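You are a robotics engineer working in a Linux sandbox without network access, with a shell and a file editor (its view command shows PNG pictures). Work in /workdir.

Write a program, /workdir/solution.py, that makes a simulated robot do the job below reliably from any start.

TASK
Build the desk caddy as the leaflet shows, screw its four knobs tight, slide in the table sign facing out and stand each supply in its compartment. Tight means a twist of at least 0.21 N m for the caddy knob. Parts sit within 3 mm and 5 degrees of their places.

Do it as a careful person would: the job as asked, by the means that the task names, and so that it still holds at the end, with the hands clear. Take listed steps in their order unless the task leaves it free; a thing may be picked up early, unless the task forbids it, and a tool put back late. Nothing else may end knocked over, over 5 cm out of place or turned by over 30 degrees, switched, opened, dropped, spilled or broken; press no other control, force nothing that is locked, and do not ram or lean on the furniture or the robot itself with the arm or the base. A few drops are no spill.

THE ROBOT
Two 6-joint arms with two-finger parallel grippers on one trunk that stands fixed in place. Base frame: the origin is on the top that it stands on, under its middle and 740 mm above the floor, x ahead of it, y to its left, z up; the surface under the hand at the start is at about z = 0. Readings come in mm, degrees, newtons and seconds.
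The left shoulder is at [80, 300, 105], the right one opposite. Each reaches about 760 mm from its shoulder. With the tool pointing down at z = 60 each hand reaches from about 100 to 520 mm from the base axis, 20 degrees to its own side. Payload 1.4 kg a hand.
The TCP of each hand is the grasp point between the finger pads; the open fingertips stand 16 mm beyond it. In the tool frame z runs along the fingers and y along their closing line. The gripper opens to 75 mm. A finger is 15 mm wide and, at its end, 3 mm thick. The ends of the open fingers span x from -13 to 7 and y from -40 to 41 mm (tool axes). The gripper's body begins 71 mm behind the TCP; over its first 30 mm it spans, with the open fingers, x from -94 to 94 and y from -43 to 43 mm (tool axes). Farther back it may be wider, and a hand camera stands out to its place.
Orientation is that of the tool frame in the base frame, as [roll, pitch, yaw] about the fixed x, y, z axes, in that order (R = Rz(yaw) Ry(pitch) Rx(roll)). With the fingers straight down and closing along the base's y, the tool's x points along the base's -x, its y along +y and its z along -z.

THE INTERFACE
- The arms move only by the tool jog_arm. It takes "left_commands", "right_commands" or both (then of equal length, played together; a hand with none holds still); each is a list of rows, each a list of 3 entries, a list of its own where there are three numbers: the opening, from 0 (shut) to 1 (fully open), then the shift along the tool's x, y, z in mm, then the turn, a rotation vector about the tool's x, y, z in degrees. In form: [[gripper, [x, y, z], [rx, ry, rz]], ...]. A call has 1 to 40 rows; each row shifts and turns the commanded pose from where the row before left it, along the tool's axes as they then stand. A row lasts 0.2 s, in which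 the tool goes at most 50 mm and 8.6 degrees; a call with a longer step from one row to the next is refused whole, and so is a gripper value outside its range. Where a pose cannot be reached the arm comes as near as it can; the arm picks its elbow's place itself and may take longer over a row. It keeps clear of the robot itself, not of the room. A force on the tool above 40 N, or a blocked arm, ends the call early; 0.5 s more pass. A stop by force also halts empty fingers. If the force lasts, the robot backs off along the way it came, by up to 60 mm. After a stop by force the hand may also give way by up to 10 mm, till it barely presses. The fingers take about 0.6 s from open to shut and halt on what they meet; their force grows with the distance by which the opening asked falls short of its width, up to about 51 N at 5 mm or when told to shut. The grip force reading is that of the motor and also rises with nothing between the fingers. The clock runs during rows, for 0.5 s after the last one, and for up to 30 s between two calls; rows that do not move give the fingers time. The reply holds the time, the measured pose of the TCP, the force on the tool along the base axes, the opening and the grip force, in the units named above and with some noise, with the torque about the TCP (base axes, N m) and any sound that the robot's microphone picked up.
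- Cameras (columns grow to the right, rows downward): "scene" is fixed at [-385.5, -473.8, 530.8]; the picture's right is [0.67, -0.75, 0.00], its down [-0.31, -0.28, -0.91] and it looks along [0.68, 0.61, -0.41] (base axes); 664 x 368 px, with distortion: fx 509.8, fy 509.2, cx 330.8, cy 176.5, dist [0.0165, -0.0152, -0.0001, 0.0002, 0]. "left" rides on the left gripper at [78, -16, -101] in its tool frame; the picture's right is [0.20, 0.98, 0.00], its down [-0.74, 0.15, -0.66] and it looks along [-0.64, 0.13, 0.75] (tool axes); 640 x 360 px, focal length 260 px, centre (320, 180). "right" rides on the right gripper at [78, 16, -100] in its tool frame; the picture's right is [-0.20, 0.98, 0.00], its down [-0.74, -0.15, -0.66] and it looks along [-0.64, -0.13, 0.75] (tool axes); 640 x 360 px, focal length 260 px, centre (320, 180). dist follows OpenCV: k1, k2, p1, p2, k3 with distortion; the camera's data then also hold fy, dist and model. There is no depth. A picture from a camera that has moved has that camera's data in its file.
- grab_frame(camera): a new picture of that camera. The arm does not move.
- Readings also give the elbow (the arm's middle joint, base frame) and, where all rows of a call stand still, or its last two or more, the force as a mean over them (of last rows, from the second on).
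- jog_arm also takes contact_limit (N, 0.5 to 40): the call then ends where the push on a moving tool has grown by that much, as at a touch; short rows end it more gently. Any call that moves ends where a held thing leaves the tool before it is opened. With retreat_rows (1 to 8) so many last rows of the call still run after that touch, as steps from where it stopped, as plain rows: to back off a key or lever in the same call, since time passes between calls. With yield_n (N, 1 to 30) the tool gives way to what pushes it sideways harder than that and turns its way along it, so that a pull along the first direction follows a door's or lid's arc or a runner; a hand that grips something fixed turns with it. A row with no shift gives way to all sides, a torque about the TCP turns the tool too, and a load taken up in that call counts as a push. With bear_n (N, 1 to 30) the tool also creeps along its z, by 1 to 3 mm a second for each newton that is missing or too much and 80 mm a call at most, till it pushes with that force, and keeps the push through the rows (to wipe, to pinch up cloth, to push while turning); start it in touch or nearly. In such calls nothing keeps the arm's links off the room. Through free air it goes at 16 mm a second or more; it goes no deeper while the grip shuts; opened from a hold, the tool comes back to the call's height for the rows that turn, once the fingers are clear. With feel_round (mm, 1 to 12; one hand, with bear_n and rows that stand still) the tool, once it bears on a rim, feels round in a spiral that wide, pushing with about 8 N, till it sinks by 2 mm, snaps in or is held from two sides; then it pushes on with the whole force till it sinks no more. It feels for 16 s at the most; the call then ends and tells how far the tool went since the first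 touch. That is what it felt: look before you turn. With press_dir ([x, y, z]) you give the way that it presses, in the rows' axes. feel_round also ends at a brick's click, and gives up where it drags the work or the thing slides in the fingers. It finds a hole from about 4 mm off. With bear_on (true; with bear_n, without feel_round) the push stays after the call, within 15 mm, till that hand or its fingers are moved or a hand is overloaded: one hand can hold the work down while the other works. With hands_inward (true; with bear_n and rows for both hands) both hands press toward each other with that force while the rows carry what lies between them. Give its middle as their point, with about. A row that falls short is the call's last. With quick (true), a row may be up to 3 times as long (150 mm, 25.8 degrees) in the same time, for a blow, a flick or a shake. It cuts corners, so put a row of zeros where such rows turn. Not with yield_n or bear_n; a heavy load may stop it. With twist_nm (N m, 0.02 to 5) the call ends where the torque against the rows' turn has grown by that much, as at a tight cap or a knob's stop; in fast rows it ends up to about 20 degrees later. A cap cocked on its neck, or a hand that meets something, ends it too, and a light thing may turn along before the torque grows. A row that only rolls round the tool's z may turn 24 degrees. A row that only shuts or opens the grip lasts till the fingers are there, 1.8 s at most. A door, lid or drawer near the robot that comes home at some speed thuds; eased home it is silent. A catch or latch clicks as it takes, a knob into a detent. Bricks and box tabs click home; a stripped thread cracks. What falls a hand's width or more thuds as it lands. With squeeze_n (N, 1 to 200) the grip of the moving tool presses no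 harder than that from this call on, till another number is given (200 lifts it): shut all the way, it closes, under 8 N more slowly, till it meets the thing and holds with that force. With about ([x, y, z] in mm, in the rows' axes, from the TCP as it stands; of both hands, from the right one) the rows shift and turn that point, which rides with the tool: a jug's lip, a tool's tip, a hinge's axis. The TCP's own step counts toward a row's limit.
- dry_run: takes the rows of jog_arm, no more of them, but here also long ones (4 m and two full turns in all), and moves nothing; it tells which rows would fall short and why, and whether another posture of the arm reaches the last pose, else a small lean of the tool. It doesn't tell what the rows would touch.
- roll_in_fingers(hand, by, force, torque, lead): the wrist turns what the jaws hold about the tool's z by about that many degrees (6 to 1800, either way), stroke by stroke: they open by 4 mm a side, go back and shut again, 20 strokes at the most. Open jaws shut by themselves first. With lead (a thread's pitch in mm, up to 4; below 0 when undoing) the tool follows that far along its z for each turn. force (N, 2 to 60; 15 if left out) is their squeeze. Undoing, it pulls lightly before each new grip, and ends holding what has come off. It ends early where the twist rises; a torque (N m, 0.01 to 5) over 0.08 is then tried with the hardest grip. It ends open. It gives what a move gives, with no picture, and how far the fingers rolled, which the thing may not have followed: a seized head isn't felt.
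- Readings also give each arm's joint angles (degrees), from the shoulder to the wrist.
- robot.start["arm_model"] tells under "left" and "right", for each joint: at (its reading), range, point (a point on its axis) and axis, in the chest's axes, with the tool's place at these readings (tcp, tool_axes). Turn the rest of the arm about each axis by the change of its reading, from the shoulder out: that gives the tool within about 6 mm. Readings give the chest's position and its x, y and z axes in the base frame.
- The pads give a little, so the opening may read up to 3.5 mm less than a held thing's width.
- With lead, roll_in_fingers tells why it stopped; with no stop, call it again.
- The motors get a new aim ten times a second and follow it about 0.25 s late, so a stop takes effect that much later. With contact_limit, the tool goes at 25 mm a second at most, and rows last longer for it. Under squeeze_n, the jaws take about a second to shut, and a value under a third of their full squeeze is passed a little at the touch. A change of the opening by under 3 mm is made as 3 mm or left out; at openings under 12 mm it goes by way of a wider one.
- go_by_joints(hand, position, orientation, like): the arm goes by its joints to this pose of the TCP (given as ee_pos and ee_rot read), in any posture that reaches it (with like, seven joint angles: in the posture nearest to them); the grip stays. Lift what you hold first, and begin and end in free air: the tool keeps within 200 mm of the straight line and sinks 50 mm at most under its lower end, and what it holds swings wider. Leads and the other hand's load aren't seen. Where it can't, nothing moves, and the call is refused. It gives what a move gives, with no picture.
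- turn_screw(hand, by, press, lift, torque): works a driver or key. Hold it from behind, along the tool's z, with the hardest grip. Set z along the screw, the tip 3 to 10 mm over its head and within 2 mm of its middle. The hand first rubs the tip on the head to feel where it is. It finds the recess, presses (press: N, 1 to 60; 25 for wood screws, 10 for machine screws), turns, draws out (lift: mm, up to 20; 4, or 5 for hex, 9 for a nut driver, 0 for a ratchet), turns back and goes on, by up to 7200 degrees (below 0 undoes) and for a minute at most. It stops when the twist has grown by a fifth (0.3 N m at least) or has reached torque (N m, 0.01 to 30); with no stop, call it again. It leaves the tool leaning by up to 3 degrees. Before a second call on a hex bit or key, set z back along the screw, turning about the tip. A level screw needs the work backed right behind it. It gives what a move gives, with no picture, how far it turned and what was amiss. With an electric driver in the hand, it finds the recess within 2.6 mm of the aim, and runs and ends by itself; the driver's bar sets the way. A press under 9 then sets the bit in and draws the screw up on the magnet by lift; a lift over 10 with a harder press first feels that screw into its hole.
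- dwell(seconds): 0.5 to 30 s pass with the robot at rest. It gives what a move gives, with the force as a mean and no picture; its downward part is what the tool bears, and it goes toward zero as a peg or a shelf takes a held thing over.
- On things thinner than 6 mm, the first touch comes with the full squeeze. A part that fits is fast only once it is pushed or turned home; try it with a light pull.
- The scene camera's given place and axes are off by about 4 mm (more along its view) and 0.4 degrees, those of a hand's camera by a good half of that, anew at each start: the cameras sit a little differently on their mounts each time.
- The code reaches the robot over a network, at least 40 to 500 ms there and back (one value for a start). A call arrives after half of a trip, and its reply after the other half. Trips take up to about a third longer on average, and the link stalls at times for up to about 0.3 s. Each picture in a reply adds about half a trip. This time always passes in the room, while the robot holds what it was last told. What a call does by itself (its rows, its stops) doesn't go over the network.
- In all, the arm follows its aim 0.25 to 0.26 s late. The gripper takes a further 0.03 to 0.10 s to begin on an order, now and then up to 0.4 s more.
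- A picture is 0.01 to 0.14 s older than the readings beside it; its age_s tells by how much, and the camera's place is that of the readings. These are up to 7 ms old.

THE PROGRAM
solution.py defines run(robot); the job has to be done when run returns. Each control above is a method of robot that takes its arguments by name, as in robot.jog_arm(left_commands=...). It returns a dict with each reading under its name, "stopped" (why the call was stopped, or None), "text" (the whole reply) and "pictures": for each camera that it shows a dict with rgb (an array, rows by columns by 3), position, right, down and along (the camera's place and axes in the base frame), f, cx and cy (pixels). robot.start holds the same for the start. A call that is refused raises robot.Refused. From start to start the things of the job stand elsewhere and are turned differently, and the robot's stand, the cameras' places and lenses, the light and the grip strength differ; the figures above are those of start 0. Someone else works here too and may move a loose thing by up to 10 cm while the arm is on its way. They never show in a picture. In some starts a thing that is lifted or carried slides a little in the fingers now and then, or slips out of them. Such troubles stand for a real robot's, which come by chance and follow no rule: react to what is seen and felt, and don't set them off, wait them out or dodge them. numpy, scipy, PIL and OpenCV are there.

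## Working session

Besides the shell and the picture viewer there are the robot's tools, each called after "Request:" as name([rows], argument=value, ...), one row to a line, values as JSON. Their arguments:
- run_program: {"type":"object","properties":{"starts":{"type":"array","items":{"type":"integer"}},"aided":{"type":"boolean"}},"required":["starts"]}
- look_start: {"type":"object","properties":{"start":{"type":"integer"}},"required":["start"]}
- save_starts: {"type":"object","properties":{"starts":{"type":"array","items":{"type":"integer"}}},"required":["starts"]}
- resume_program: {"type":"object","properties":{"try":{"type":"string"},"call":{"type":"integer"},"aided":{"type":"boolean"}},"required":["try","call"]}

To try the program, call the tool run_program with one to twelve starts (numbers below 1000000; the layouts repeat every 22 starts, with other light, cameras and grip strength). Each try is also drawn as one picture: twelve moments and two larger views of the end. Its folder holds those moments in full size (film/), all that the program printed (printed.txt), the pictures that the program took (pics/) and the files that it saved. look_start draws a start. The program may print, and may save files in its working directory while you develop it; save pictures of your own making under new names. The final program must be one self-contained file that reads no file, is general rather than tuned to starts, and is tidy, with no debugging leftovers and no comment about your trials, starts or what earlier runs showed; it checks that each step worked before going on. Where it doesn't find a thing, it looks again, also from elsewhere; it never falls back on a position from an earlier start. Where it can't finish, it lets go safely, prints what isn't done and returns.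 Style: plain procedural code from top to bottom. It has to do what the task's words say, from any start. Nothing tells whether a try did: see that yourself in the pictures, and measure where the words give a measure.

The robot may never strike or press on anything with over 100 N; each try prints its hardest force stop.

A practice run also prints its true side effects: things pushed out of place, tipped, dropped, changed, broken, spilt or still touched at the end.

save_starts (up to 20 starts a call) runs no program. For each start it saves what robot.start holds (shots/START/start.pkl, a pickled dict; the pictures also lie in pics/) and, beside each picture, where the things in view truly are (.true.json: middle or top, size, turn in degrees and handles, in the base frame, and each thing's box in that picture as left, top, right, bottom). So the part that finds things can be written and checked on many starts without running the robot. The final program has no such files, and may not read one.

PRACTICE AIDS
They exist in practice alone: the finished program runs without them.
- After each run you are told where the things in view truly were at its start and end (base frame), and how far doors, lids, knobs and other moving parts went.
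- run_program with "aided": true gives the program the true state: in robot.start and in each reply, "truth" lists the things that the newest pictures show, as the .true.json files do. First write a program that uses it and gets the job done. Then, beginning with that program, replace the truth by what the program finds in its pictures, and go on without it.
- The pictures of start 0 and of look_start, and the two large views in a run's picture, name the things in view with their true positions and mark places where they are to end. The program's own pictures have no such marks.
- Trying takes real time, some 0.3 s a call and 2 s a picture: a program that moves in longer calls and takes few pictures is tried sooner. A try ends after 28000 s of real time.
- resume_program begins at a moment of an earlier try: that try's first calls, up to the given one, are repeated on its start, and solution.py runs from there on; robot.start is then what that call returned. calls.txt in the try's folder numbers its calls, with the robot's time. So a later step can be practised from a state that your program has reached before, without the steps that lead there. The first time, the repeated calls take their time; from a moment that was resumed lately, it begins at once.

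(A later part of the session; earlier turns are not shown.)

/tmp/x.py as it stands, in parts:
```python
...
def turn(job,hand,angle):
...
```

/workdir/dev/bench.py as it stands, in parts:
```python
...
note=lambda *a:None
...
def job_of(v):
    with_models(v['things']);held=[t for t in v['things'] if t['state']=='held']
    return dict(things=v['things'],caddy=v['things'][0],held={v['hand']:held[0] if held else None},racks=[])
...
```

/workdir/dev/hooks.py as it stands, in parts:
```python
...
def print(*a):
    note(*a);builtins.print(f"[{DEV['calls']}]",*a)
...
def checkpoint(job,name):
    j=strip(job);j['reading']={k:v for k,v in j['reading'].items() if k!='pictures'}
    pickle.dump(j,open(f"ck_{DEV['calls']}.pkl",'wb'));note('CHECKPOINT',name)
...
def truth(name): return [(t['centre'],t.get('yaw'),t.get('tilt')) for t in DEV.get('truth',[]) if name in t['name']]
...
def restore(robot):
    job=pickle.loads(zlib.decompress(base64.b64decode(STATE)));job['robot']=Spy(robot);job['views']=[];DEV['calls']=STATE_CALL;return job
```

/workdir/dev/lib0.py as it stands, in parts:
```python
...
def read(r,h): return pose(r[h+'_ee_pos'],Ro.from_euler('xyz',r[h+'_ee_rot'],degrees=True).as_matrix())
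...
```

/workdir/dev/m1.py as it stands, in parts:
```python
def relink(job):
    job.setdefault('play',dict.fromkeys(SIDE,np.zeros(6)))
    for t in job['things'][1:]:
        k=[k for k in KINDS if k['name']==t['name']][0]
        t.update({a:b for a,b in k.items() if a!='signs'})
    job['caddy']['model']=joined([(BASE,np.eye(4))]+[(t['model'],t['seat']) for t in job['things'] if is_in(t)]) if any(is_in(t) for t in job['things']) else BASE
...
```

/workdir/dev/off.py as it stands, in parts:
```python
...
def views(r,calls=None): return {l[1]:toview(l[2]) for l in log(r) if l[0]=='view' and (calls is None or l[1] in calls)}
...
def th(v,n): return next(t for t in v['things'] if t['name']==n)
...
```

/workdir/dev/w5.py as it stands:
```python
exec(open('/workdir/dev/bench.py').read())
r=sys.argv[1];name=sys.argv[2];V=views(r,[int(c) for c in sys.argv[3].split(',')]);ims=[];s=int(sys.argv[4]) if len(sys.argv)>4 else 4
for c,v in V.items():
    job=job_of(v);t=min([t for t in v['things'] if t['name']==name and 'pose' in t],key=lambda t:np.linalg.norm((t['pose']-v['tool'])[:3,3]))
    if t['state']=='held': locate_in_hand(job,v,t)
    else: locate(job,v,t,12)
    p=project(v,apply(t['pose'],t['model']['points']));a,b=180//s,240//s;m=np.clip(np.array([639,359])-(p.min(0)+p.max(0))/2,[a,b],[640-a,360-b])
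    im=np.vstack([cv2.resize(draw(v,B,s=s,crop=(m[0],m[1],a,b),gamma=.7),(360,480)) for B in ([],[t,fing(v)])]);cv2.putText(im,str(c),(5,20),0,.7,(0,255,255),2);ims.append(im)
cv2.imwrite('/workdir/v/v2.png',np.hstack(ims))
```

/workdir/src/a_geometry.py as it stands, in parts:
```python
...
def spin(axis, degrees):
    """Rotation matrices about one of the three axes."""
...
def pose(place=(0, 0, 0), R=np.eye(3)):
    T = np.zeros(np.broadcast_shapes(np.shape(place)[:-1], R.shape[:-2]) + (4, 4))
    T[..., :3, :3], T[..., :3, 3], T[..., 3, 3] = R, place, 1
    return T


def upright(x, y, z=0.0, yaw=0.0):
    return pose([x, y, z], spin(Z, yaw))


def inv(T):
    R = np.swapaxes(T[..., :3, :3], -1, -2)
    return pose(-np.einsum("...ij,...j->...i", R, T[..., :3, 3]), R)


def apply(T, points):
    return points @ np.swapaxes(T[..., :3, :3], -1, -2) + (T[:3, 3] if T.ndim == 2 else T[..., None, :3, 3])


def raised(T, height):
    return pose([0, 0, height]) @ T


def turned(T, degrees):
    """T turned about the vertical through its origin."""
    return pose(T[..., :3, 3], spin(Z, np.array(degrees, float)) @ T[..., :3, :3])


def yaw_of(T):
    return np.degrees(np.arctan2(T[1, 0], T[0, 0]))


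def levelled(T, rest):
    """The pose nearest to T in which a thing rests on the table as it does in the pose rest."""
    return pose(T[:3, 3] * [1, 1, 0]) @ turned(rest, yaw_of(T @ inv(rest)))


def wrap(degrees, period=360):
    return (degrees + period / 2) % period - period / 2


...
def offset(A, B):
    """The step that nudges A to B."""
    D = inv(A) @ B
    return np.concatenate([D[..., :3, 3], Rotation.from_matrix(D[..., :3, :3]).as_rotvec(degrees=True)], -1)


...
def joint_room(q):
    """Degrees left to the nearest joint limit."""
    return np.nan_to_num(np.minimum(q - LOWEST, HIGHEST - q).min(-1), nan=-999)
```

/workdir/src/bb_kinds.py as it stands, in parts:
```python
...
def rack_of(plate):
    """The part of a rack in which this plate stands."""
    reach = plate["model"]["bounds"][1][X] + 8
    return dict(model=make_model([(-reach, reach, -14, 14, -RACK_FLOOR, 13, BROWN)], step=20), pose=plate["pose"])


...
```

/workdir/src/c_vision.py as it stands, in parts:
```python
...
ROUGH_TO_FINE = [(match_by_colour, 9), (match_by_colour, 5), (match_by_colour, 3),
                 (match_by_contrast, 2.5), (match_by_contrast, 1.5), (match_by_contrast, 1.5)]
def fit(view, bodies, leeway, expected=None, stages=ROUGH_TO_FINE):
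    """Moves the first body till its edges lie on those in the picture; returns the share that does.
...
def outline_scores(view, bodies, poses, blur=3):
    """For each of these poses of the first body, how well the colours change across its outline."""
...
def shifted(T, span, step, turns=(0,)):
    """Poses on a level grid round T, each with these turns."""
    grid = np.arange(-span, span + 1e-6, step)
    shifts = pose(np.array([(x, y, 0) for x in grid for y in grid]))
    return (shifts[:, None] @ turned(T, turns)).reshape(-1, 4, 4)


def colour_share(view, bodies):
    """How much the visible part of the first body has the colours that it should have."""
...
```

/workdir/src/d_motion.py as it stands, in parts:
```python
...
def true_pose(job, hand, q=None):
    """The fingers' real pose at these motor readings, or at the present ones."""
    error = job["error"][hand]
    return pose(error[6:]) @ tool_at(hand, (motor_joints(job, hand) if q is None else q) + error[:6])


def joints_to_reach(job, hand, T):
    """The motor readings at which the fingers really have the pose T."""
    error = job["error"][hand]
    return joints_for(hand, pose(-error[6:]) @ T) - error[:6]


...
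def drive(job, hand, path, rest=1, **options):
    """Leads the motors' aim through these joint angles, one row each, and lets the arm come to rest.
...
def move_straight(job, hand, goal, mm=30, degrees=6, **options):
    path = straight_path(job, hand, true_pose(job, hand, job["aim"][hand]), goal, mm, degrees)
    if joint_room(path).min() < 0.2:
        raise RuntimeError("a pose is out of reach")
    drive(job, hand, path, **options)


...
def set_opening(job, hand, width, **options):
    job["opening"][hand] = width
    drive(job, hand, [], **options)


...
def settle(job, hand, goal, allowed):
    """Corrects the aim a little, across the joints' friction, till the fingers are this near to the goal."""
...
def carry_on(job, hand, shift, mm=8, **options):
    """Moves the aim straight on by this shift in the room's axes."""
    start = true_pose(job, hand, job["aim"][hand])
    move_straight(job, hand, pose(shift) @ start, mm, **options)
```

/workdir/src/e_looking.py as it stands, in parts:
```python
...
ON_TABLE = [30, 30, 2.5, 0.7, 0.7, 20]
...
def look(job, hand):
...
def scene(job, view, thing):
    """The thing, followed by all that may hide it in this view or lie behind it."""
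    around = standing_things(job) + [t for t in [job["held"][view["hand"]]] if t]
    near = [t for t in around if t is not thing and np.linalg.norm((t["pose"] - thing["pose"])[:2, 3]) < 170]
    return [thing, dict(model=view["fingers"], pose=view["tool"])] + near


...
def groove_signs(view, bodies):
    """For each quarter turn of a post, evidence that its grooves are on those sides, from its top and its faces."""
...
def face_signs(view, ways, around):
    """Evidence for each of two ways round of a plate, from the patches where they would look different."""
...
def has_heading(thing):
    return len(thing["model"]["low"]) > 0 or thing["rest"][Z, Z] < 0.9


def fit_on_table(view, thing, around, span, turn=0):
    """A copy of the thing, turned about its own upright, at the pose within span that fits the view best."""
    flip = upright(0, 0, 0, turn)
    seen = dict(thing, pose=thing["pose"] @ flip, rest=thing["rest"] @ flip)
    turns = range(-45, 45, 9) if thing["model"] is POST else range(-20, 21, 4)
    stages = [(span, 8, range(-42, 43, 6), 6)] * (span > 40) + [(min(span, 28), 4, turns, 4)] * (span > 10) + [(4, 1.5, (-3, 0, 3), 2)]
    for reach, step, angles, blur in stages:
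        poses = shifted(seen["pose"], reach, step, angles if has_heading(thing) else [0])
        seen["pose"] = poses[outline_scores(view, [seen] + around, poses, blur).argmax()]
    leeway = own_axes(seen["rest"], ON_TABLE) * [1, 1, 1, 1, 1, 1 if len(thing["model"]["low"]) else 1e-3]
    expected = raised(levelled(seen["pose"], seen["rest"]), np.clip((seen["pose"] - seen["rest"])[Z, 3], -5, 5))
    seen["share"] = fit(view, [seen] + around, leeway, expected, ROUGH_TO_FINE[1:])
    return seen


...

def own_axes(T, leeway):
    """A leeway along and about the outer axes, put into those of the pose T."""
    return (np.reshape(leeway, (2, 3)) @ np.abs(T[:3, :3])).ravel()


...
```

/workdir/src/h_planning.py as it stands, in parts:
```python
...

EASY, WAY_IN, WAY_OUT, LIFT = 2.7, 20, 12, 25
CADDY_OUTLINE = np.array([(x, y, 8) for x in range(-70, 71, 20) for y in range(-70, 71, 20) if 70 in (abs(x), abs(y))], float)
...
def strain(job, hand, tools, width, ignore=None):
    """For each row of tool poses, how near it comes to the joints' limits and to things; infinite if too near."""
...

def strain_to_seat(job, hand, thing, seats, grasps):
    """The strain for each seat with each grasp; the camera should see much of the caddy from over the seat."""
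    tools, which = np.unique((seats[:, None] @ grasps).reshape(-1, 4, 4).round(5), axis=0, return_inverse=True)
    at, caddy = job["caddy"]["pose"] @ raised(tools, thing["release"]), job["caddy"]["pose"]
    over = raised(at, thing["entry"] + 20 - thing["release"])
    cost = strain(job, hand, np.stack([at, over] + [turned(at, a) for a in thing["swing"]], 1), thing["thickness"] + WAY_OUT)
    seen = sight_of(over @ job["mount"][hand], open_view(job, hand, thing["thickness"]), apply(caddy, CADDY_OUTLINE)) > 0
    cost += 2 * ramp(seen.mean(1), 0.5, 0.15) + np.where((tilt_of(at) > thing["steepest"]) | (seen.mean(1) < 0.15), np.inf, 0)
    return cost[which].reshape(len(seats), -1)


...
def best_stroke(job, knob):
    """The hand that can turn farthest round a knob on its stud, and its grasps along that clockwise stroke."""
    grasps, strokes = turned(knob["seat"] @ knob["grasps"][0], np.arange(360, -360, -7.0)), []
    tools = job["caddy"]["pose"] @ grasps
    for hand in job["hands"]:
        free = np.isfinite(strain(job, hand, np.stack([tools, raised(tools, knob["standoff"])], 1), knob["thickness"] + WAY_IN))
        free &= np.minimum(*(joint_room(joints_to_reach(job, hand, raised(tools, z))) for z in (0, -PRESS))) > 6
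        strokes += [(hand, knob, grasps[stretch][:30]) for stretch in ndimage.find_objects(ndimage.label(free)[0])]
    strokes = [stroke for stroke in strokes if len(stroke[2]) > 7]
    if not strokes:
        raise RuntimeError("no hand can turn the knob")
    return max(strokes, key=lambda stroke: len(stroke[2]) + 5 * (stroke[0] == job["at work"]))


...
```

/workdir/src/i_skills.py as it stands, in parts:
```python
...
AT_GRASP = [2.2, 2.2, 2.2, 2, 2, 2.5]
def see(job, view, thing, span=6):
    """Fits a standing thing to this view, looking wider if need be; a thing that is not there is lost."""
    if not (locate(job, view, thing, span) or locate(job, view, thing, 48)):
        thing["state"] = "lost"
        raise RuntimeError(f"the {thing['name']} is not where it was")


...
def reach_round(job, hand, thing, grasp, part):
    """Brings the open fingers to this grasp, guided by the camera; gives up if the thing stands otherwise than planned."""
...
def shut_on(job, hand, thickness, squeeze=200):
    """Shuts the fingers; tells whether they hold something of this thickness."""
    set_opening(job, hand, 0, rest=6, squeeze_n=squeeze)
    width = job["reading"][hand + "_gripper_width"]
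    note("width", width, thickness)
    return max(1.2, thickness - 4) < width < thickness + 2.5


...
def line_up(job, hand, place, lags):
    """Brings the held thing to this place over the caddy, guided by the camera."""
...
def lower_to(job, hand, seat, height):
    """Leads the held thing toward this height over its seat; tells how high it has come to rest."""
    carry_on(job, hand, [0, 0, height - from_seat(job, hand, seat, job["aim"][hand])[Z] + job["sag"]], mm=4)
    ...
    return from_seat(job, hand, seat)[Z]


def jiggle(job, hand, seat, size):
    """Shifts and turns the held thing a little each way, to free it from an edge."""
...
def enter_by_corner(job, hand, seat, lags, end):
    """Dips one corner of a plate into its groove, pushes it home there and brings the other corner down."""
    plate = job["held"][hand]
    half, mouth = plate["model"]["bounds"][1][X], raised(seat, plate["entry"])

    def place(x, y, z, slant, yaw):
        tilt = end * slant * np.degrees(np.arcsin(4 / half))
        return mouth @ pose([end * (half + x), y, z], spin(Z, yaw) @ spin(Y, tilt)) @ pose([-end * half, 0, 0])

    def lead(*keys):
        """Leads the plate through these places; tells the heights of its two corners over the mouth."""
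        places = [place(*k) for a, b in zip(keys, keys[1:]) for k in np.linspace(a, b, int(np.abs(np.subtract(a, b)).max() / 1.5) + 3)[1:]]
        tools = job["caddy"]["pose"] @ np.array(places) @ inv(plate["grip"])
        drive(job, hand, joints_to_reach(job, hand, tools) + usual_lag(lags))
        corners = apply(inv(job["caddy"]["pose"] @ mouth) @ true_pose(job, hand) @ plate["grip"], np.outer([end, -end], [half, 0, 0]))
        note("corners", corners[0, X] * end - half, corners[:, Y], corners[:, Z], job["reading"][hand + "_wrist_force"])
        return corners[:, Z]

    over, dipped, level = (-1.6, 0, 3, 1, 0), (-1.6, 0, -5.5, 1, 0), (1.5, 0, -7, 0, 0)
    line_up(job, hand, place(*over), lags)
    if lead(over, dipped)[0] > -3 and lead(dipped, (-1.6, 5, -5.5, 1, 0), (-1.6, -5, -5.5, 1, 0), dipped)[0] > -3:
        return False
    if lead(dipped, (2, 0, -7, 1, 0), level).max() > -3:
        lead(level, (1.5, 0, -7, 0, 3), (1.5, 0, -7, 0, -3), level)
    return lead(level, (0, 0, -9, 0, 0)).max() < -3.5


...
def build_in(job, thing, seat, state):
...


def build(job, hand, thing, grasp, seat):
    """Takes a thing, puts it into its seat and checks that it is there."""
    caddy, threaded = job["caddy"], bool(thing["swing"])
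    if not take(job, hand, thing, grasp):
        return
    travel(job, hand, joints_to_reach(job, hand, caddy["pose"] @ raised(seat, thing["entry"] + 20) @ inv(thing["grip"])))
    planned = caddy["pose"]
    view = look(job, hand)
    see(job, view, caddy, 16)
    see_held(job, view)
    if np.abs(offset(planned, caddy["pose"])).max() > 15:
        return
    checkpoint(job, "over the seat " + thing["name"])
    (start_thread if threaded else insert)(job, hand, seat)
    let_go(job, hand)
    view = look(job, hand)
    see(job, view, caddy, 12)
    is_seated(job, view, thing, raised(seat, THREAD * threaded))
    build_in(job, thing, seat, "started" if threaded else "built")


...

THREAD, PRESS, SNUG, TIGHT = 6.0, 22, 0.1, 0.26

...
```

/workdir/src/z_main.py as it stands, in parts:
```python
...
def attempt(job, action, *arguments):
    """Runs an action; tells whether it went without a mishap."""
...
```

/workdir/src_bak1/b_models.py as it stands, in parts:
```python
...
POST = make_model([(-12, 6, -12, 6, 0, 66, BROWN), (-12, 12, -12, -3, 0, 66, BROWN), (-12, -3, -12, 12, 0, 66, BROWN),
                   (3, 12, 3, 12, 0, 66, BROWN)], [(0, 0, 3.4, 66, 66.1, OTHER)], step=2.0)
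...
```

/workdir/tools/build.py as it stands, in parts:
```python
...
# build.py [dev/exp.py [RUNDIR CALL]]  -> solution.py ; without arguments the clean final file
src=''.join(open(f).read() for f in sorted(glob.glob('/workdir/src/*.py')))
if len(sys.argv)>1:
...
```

View /workdir/v/v2.png

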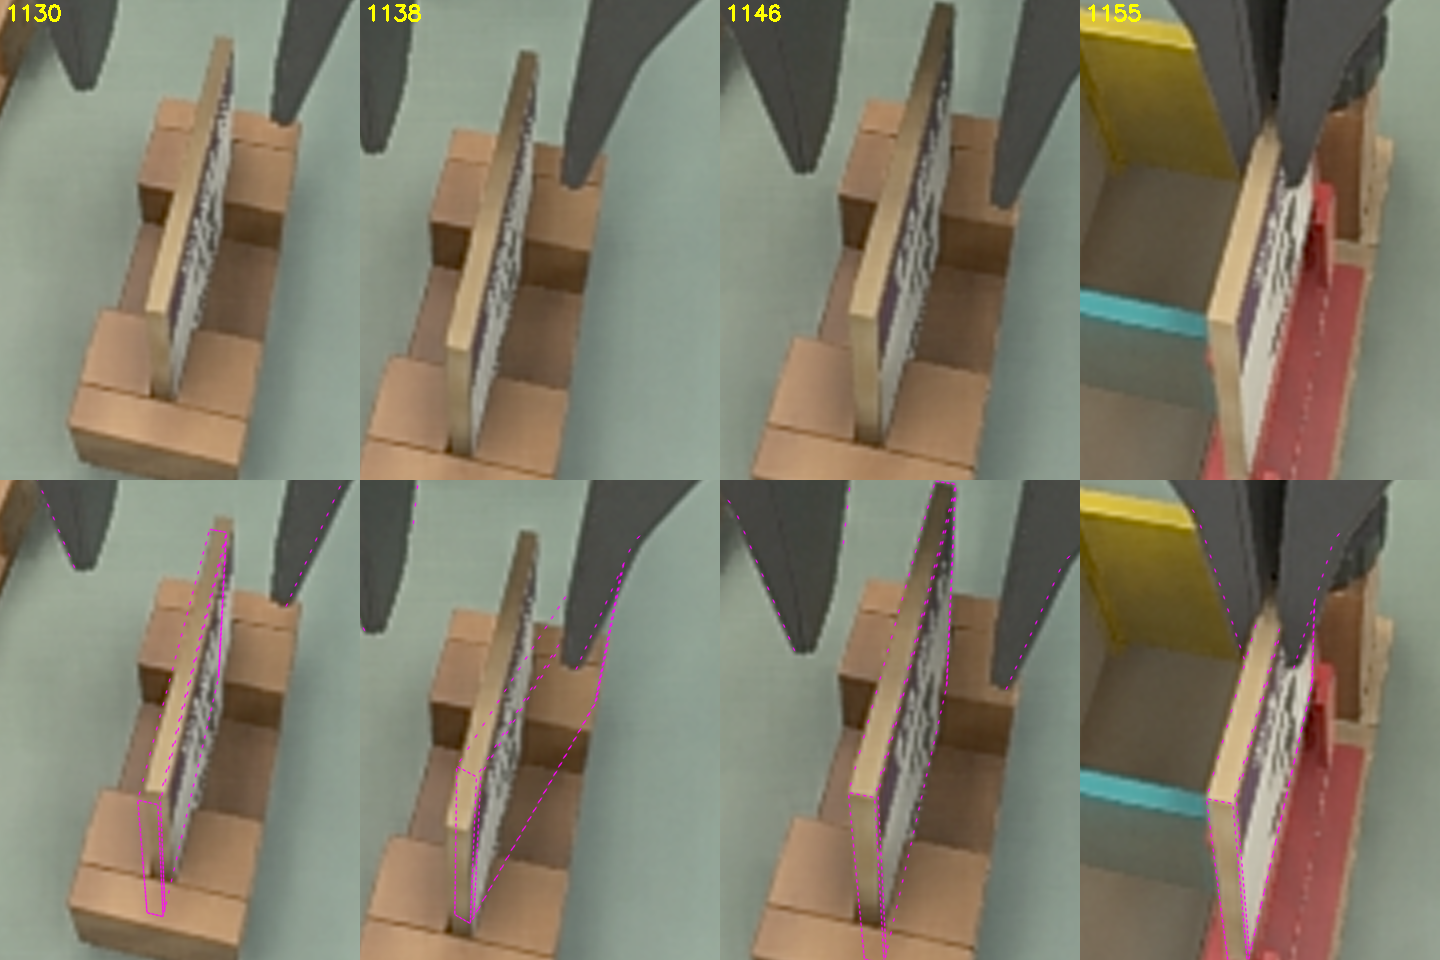

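```bash
cd /workdir && cat > tools/ed.py <<'E'
def sub(f,a,b):
    f='/workdir/src/'+f;s=open(f).read();assert s.count(a)==1,(f,s.count(a),a[:70]);open(f,'w').write(s.replace(a,b))
def cut(f,a,b,new):
    f='/workdir/src/'+f;s=open(f).read();i=s.index(a);j=s.index(b,i) if b else len(s);open(f,'w').write(s[:i]+new+s[j:])
A,B,K,C,D,L,F,G,P,S,M='a_geometry.py b_models.py bb_kinds.py c_vision.py d_motion.py e_looking.py f_survey.py g_finding.py h_planning.py i_skills.py z_main.py'.split()
E
python3 - <<'E'
exec(open('/workdir/tools/ed.py').read())
cut(L,"def fit_on_table","def own_axes",'''def likely_starts(view, bodies, span):
    """Poses within span from which to fit the first body, the most promising first."""
    thing = bodies[0]
    start, turns = thing["pose"], range(-45, 45, 9) if thing["model"] is POST else range(-20, 21, 4)
    for reach, step, angles, blur in [(span, 8, range(-42, 43, 6), 6)] * (span > 40) + [(min(span, 28), 4, turns, 4)] * (span > 10):
        poses = shifted(start, reach, step, angles if has_heading(thing) else [0])
        poses = poses[np.argsort(-outline_scores(view, [dict(thing, pose=start)] + bodies[1:], poses, blur))]
        start = poses[0]
    yield start
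    if span > 10:
        yield thing["pose"]
        for _ in range(min(4, len(poses) // 30)):
            poses = poses[np.abs(offset(poses[0], poses)).max(1) > 7]
            yield poses[0]


def fit_on_table(view, thing, around, span, tries, turn=0):
    """A copy of the thing, turned about its own upright, at the pose within span that fits the view best."""
    flip, fits = upright(0, 0, 0, turn), []
    thing = dict(thing, pose=thing["pose"] @ flip, rest=thing["rest"] @ flip)
    leeway = own_axes(thing["rest"], ON_TABLE) * [1, 1, 1, 1, 1, 1 if len(thing["model"]["low"]) else 1e-3]
    for start in likely_starts(view, [thing] + around, span):
        seen, poses = dict(thing, pose=start), shifted(start, 4, 1.5, (-3, 0, 3) if has_heading(thing) else [0])
        seen["pose"] = poses[outline_scores(view, [seen] + around, poses, 2).argmax()]
        expected = raised(levelled(seen["pose"], seen["rest"]), np.clip((seen["pose"] - seen["rest"])[Z, 3], -5, 5))
        seen["share"] = fit(view, [seen] + around, leeway, expected, ROUGH_TO_FINE[1:])
        seen["match"] = seen["share"] * colour_share(view, [seen] + around)
        fits.append(seen)
        if seen["share"] > 0.75 and seen["match"] > 0.4 or len(fits) == tries:
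            break
    return max(fits, key=lambda seen: seen["share"] + seen["match"])


def locate(job, view, thing, span=6, tries=1):
    """Fits a standing thing to this view within span of where it was; tells how well it matches, 0 if it is not there."""
    around = scene(job, view, thing)[1:] + [rack_of(thing)] * thing["rack"]
    seen, count = fit_on_table(view, thing, around, span, tries), len(thing["signs"])
    if count > 1:
        if count == 2:
            signs = face_signs(view, [seen, fit_on_table(view, thing, around, span, tries, 180)], around)
        else:
            signs = groove_signs(view, [seen] + around)
        signs = np.maximum(signs - signs.max(), -3) * min(1.0, 200 / np.linalg.norm((view["camera"] - seen["pose"])[:3, 3])) ** 2
        note("signs", signs, thing["signs"])
        signs += thing["signs"] * (np.abs(offset(thing["pose"], seen["pose"])) < 25).all()
        if signs.argmax():
            seen = fit_on_table(view, seen, around, 12, tries, 360 / count * signs.argmax())
        seen["signs"] = np.roll(signs, -signs.argmax())
    note("locate", thing["name"], seen["share"], seen["match"] / max(seen["share"], 0.01), offset(thing["pose"], seen["pose"]))
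    if seen["share"] < 0.4 or seen["match"] < 0.3 * seen["share"]:
        return 0
    thing.update(seen)
    return seen["match"]


''')
sub(S,"if not (locate(job, view, thing, span) or locate(job, view, thing, 48)):","if not (locate(job, view, thing, span, 6) or locate(job, view, thing, 48, 3)):")
sub(S,"over, dipped, level = (-1.6, 0, 3, 1, 0), (-1.6, 0, -5.5, 1, 0), (1.5, 0, -7, 0, 0)","over, dipped, level = (-1.8, 0, 3, 1, 0), (-1.8, 0, -5.5, 1, 0), (3.5, 0, -7, 0, 0)")
sub(S,"(-1.6, 5, -5.5, 1, 0), (-1.6, -5, -5.5, 1, 0)","(-1.8, 5, -5.5, 1, 0), (-1.8, -5, -5.5, 1, 0)")
sub(S,"lead(dipped, (2, 0, -7, 1, 0), level)","lead(dipped, (4, 0, -7, 1, 0), level)")
sub(S,"lead(level, (1.5, 0, -7, 0, 3), (1.5, 0, -7, 0, -3), level)","lead(level, (3.5, 0, -7, 0, 3), (3.5, 0, -7, 0, -3), level)")
sub(S,'''raised(seat, thing["entry"] + 20) @ inv(thing["grip"])))
''','''raised(seat, waiting_height(job, thing)) @ inv(thing["grip"])))
''')
sub(S,'''    checkpoint(job, "over the seat " + thing["name"])
''','''    checkpoint(job, "over the seat " + thing["name"])
    move_straight(job, hand, caddy["pose"] @ raised(seat, thing["entry"] + 16) @ inv(thing["grip"]), 15)
''')
sub(P,'''def strain_to_seat(''','''def waiting_height(job, thing):
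    """How high over its seat a thing is clear of all that is in the caddy."""
    return max(thing["entry"] + 20, job["caddy"]["model"]["bounds"][1][Z] + 10 - thing["seats"][0][Z, 3])


def strain_to_seat(''')
sub(P,'''    over = raised(at, thing["entry"] + 20 - thing["release"])''','''    over = raised(at, waiting_height(job, thing) - thing["release"])''')
cut(P,"    grasps, strokes = turned(knob","    strokes = [stroke for",'''    grasps, strokes = turned(knob["seat"] @ knob["grasps"][0], np.arange(360, -360, -STROKE_STEP)), []
    tools = job["caddy"]["pose"] @ grasps
    for hand in job["hands"]:
        free = np.isfinite(strain(job, hand, np.stack([tools, raised(tools, knob["standoff"])], 1), knob["thickness"] + WAY_IN))
        free &= np.minimum(*(joint_room(joints_to_reach(job, hand, raised(tools, z))) for z in (0, -40))) > 9
        strokes += [(hand, knob, grasps[stretch]) for stretch in ndimage.find_objects(ndimage.label(free)[0])]
''')
sub(P,"EASY, WAY_IN, WAY_OUT, LIFT = 2.7, 20, 12, 25","EASY, WAY_IN, WAY_OUT, LIFT, STROKE_STEP = 2.7, 20, 12, 25, 7.0")
cut(S,"THREAD, PRESS, SNUG",None,'''THREAD, FREE_TURNS, MOST_TURNS = 6.0, 5, 11
SNUG, TIGHT, IDLE_TWIST = 0.1, 0.3, 0.08


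def twist_on(job, hand):
    return job["reading"][hand + "_moment"][Z]


def press_on(job, hand, force):
    """Presses down with about this force, so that the caddy stays put."""
    depth = 0
    while depth < 40 and job["reading"][hand + "_wrist_force"][Z] < 0.7 * force:
        step = min(force - job["reading"][hand + "_wrist_force"][Z], 22, 40 - depth)
        carry_on(job, hand, [0, 0, -step], mm=8)
        depth += step


def turn_round(job, hand, middle, degrees, step, **options):
    """Turns the aim clockwise round this point of the tool; tells whether the twist that was asked for ended that."""
    start = true_pose(job, hand, job["aim"][hand])
    axis, turns = pose(apply(start, middle)), np.linspace(0, -degrees, int(degrees / step + 1.99))[1:]
    path = joints_to_reach(job, hand, axis @ pose(R=spin(Z, turns)) @ inv(axis) @ start)
    grown = drive(job, hand, path[np.minimum.accumulate(joint_room(path)) > 1], **options)
    note("turn", degrees, grown, twist_on(job, hand), job["reading"][hand + "_wrist_force"], job["reading"][hand + "_gripper_width"], yaw_of(true_pose(job, hand) @ inv(start)))
    return grown


def start_thread(job, hand, seat):
    """Sets the knob on its stud and gives it a first turn."""
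    knob = job["held"][hand]
    line_up(job, hand, raised(seat, knob["entry"] + 4), [])
    lower_to(job, hand, seat, THREAD - 3)
    jiggle(job, hand, seat, 4)
    press_on(job, hand, 14)
    turn_round(job, hand, knob["grip"][:3, 3], -knob["swing"][-1], STROKE_STEP)
    lower_to(job, hand, seat, THREAD)
    knob.update(turned=-knob["swing"][-1], idle=[IDLE_TWIST])


def pull_tight(job, hand, idle):
    """Turns a snug knob on in small steps till the twist, beyond that of idle turning, is high enough; returns that twist."""
    press_on(job, hand, 30)
    for _ in range(10):
        turn_round(job, hand, np.zeros(3), 3, 1.5, rest=2)
        if twist_on(job, hand) - idle > TIGHT:
            break
    return twist_on(job, hand) - idle


def tighten(job, hand, knob, grasps):
    """Turns a knob through these grasps, stroke by stroke, till it is snug, and then pulls it tight."""
    caddy, stroke, snug = job["caddy"], STROKE_STEP * (len(grasps) - 1), False
    if not reach_round(job, hand, caddy, grasps[0], knob):
        return
    while knob["turned"] < MOST_TURNS * 360:
        if not shut_on(job, hand, knob["thickness"]):
            build_in(job, knob, None, "lost")
            raise RuntimeError("the knob is not on its stud")
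        unpressed, twist = true_pose(job, hand, job["aim"][hand]), 0
        if snug:
            twist = pull_tight(job, hand, max(IDLE_TWIST, np.median(knob["idle"])))
            snug = twist > SNUG
            note("PULLED", twist, knob["idle"])
        else:
            press_on(job, hand, 17)
            pace = 2 if knob["turned"] + stroke < FREE_TURNS * 360 else 1
            snug = turn_round(job, hand, np.zeros(3), stroke, pace * STROKE_STEP, quick=pace > 1, twist_nm=pace * SNUG)
            knob["idle"] += [twist_on(job, hand)] * (not snug)
        knob["turned"] += max(30, wrap(yaw_of(unpressed @ inv(true_pose(job, hand))) - 150) + 150)
        move_straight(job, hand, turned(unpressed, yaw_of(true_pose(job, hand) @ inv(unpressed))), 8, 8)
        set_opening(job, hand, knob["thickness"] + WAY_IN + 8)
        if twist > TIGHT:
            knob["state"] = "built"
            return carry_on(job, hand, [0, 0, 45], mm=12)
        tools = raised(caddy["pose"] @ grasps, 4)
        here = np.abs(offset(true_pose(job, hand), tools)[:, 5]).argmin()
        drive(job, hand, joints_to_reach(job, hand, tools[:here + 1:3][::-1]), quick=True)
        see(job, look(job, hand), caddy, 12)
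        settle(job, hand, caddy["pose"] @ grasps[0], AT_GRASP[:3] + [2, 2, 4])
    raise RuntimeError("the knob does not come tight")


''')
E
cat > dev/x8.py <<'E'
exec(open('/workdir/dev/m1.py').read().split('def main')[0]) if False else None
E
python3 - <<'E'
s=open('/workdir/dev/m1.py').read().split('def main')[0]+'''
def main(robot):
    job=restore(robot);relink(job)
    knobs=[t for t in job['things'] if t['name']=='knob']
    for _ in range(6):
        if any(k['state']=='built' for k in knobs): break
        if not attempt(job,advance,knobs): attempt(job,recover)
    knob=[k for k in knobs if k['state']=='built'][0];checkpoint(job,'tight')
    for force in (30,42):
        hand,_,grasps=best_stroke(job,knob)
        reach_round(job,hand,job['caddy'],grasps[3],knob);shut_on(job,hand,27.6);un=true_pose(job,hand,job['aim'][hand])
        press_on(job,hand,force)
        if force>40 and job['reading'][hand+'_wrist_force'][2]<30: carry_on(job,hand,[0,0,-6])
        for i in range(16):
            turn_round(job,hand,np.zeros(3),3,1.5,rest=2);note('  yaw',job['reading'][hand+'_ee_rot'][2],[l for l in job['reading']['text'].split('\\n') if 'sound' in l or 'crack' in l])
            if i%3==2:
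                v=look(job,hand);locate(job,v,job['caddy']);note('  TRUTH',truth('base'),yaw_of(job['caddy']['pose']))
            if job['reading'][hand+'_gripper_width']<25.7: break
        move_straight(job,hand,turned(un,yaw_of(true_pose(job,hand)@inv(un))),8,8);set_opening(job,hand,50);carry_on(job,hand,[0,0,45],mm=12);see(job,look(job,hand),job['caddy'],28)
'''
open('/workdir/dev/x8.py','w').write(s)
E
python3 dev/w5.py 029_start0 "table sign" 1130,1138 | cut -c1-100; python3 - <<'E'
import sys;sys.argv=['x'];exec(open('/workdir/dev/bench.py').read())
for c,v in views('029_start0',[1130,1133,1138]).items():
    job=job_of(v);t=th(v,'table sign');note=lambda *a:print(c,*a);see(job,v,t,28)
E
python3 tools/build.py dev/x8.py 028_start0 588
```

```text
1130 signs [ 0.   -2.83] [ 0.   -4.88]
1130 locate table sign 0.8850574712643678 0.7329165068539706 [ 1.09 -1.81  2.97 -0.96 -0.42 -0.14]
1133 signs [-0.41  0.  ] [-2.59 -4.88]
1133 locate table sign 0.7283236994219653 0.9564656839742289 [-12.48   2.45  -1.07  -0.25  -1.04  20.12]
1138 signs [ 0. -3.] [-3.01 -7.85]
1138 locate table sign 0.8823529411764706 0.7752888834620096 [-0.14 -1.29  0.83 -0.14  0.5  -0.27]
2054 lines
```

```bash
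cd /workdir && ls && wc -l src/*.py solution.py && cat dev/x8.py
```

```text
dev
pics
runs
shots
solution.py
src
src_bak1
start0
tools
v
   145 src/a_geometry.py
   104 src/b_models.py
    80 src/bb_kinds.py
   224 src/c_vision.py
   259 src/d_motion.py
   301 src/e_looking.py
    76 src/f_survey.py
   170 src/g_finding.py
   194 src/h_planning.py
   338 src/i_skills.py
    88 src/z_main.py
  2054 solution.py
  4033 total
def relink(job):
    job.setdefault('play',dict.fromkeys(SIDE,np.zeros(6)))
    for t in job['things'][1:]:
        k=[k for k in KINDS if k['name']==t['name']][0]
        t.update({a:b for a,b in k.items() if a!='signs'})
    job['caddy']['model']=joined([(BASE,np.eye(4))]+[(t['model'],t['seat']) for t in job['things'] if is_in(t)]) if any(is_in(t) for t in job['things']) else BASE

def main(robot):
    job=restore(robot);relink(job)
    knobs=[t for t in job['things'] if t['name']=='knob']
    for _ in range(6):
        if any(k['state']=='built' for k in knobs): break
        if not attempt(job,advance,knobs): attempt(job,recover)
    knob=[k for k in knobs if k['state']=='built'][0];checkpoint(job,'tight')
    for force in (30,42):
        hand,_,grasps=best_stroke(job,knob)
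        reach_round(job,hand,job['caddy'],grasps[3],knob);shut_on(job,hand,27.6);un=true_pose(job,hand,job['aim'][hand])
        press_on(job,hand,force)
        if force>40 and job['reading'][hand+'_wrist_force'][2]<30: carry_on(job,hand,[0,0,-6])
        for i in range(16):
            turn_round(job,hand,np.zeros(3),3,1.5,rest=2);note('  yaw',job['reading'][hand+'_ee_rot'][2],[l for l in job['reading']['text'].split('\n') if 'sound' in l or 'crack' in l])
            if i%3==2:
                v=look(job,hand);locate(job,v,job['caddy']);note('  TRUTH',truth('base'),yaw_of(job['caddy']['pose']))
            if job['reading'][hand+'_gripper_width']<25.7: break
        move_straight(job,hand,turned(un,yaw_of(true_pose(job,hand)@inv(un))),8,8);set_opening(job,hand,50);carry_on(job,hand,[0,0,45],mm=12);see(job,look(job,hand),job['caddy'],28)
```

Request:
resume_program(try="028_start0", call=588, aided=true)

```text
start 0: the program ran to its end; ended at 1492 s after 275 calls; force stops 0; side effects: none; picture: runs/030_start0/film.png
truly, at the start (base frame, mm): caddy base middle [263.0, 215.0, 40.0], turned 87.0 degrees; corner post middle [325.0, 504.0, 33.0], turned 103.0 degrees; yellow caddy wall middle [294.0, 405.0, 36.0], turned -90.0 degrees; green caddy wall middle [338.0, 405.0, 36.0], turned -90.0 degrees; blue caddy wall middle [250.0, 405.0, 36.0], turned -90.0 degrees; lower divider middle [255.0, 45.0, 35.0], turned -90.0 degrees; upper divider middle [295.0, 45.0, 35.0], turned -90.0 degrees; table sign middle [190.0, 45.0, 30.0], turned -90.0 degrees; crayon tube middle [364.0, 60.0, 51.0], turned 76.0 degrees; glue stick middle [125.0, -156.0, 55.0], turned -11.0 degrees; glue bottle middle [73.0, 125.0, 65.0], turned -99.0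 degrees; pencil tube middle [219.0, -61.0, 56.0], turned 62.0 degrees; caddy knob middle [404.0, 351.0, 7.0], turned 82.0 degrees; caddy knob middle [400.0, 182.0, 7.0], turned 50.0 degrees; caddy knob middle [140.0, -47.0, 7.0], turned 47.0 degrees; caddy knob middle [373.0, -66.0, 7.0], turned 137.0 degrees
truly, at the end (base frame, mm): caddy base middle [271.0, 199.0, 40.0], turned 64.0 degrees; corner post middle [199.0, 174.0, 40.0], turned -27.0 degrees; corner post middle [297.0, 127.0, 40.0], turned 64.0 degrees; corner post middle [344.0, 224.0, 40.0], turned 154.0 degrees; corner post middle [246.0, 271.0, 40.0], turned -116.0 degrees; red caddy wall middle [321.0, 175.0, 41.0], turned 64.0 degrees; yellow caddy wall middle [294.0, 246.0, 41.0], turned 154.0 degrees; green caddy wall middle [225.0, 222.0, 41.0], turned -116.0 degrees; blue caddy wall middle [249.0, 152.0, 41.0], turned -26.0 degrees; lower divider middle [272.0, 199.0, 40.0], turned -116.0 degrees; upper divider middle [272.0, 199.0, 40.0], turned -26.0 degrees; table sign middle [190.0, 45.0, 30.0], turned -90.0 degrees; crayon tube middle [364.0, 60.0, 51.0], turned 76.0 degrees; glue stick middle [125.0, -156.0, 55.0], turned -11.0 degrees; glue bottle middle [73.0, 125.0, 65.0], turned -99.0 degrees; pencil tube middle [219.0, -62.0, 56.0], turned 62.0 degrees
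[651] Trouble: the knob is not on its stud
```

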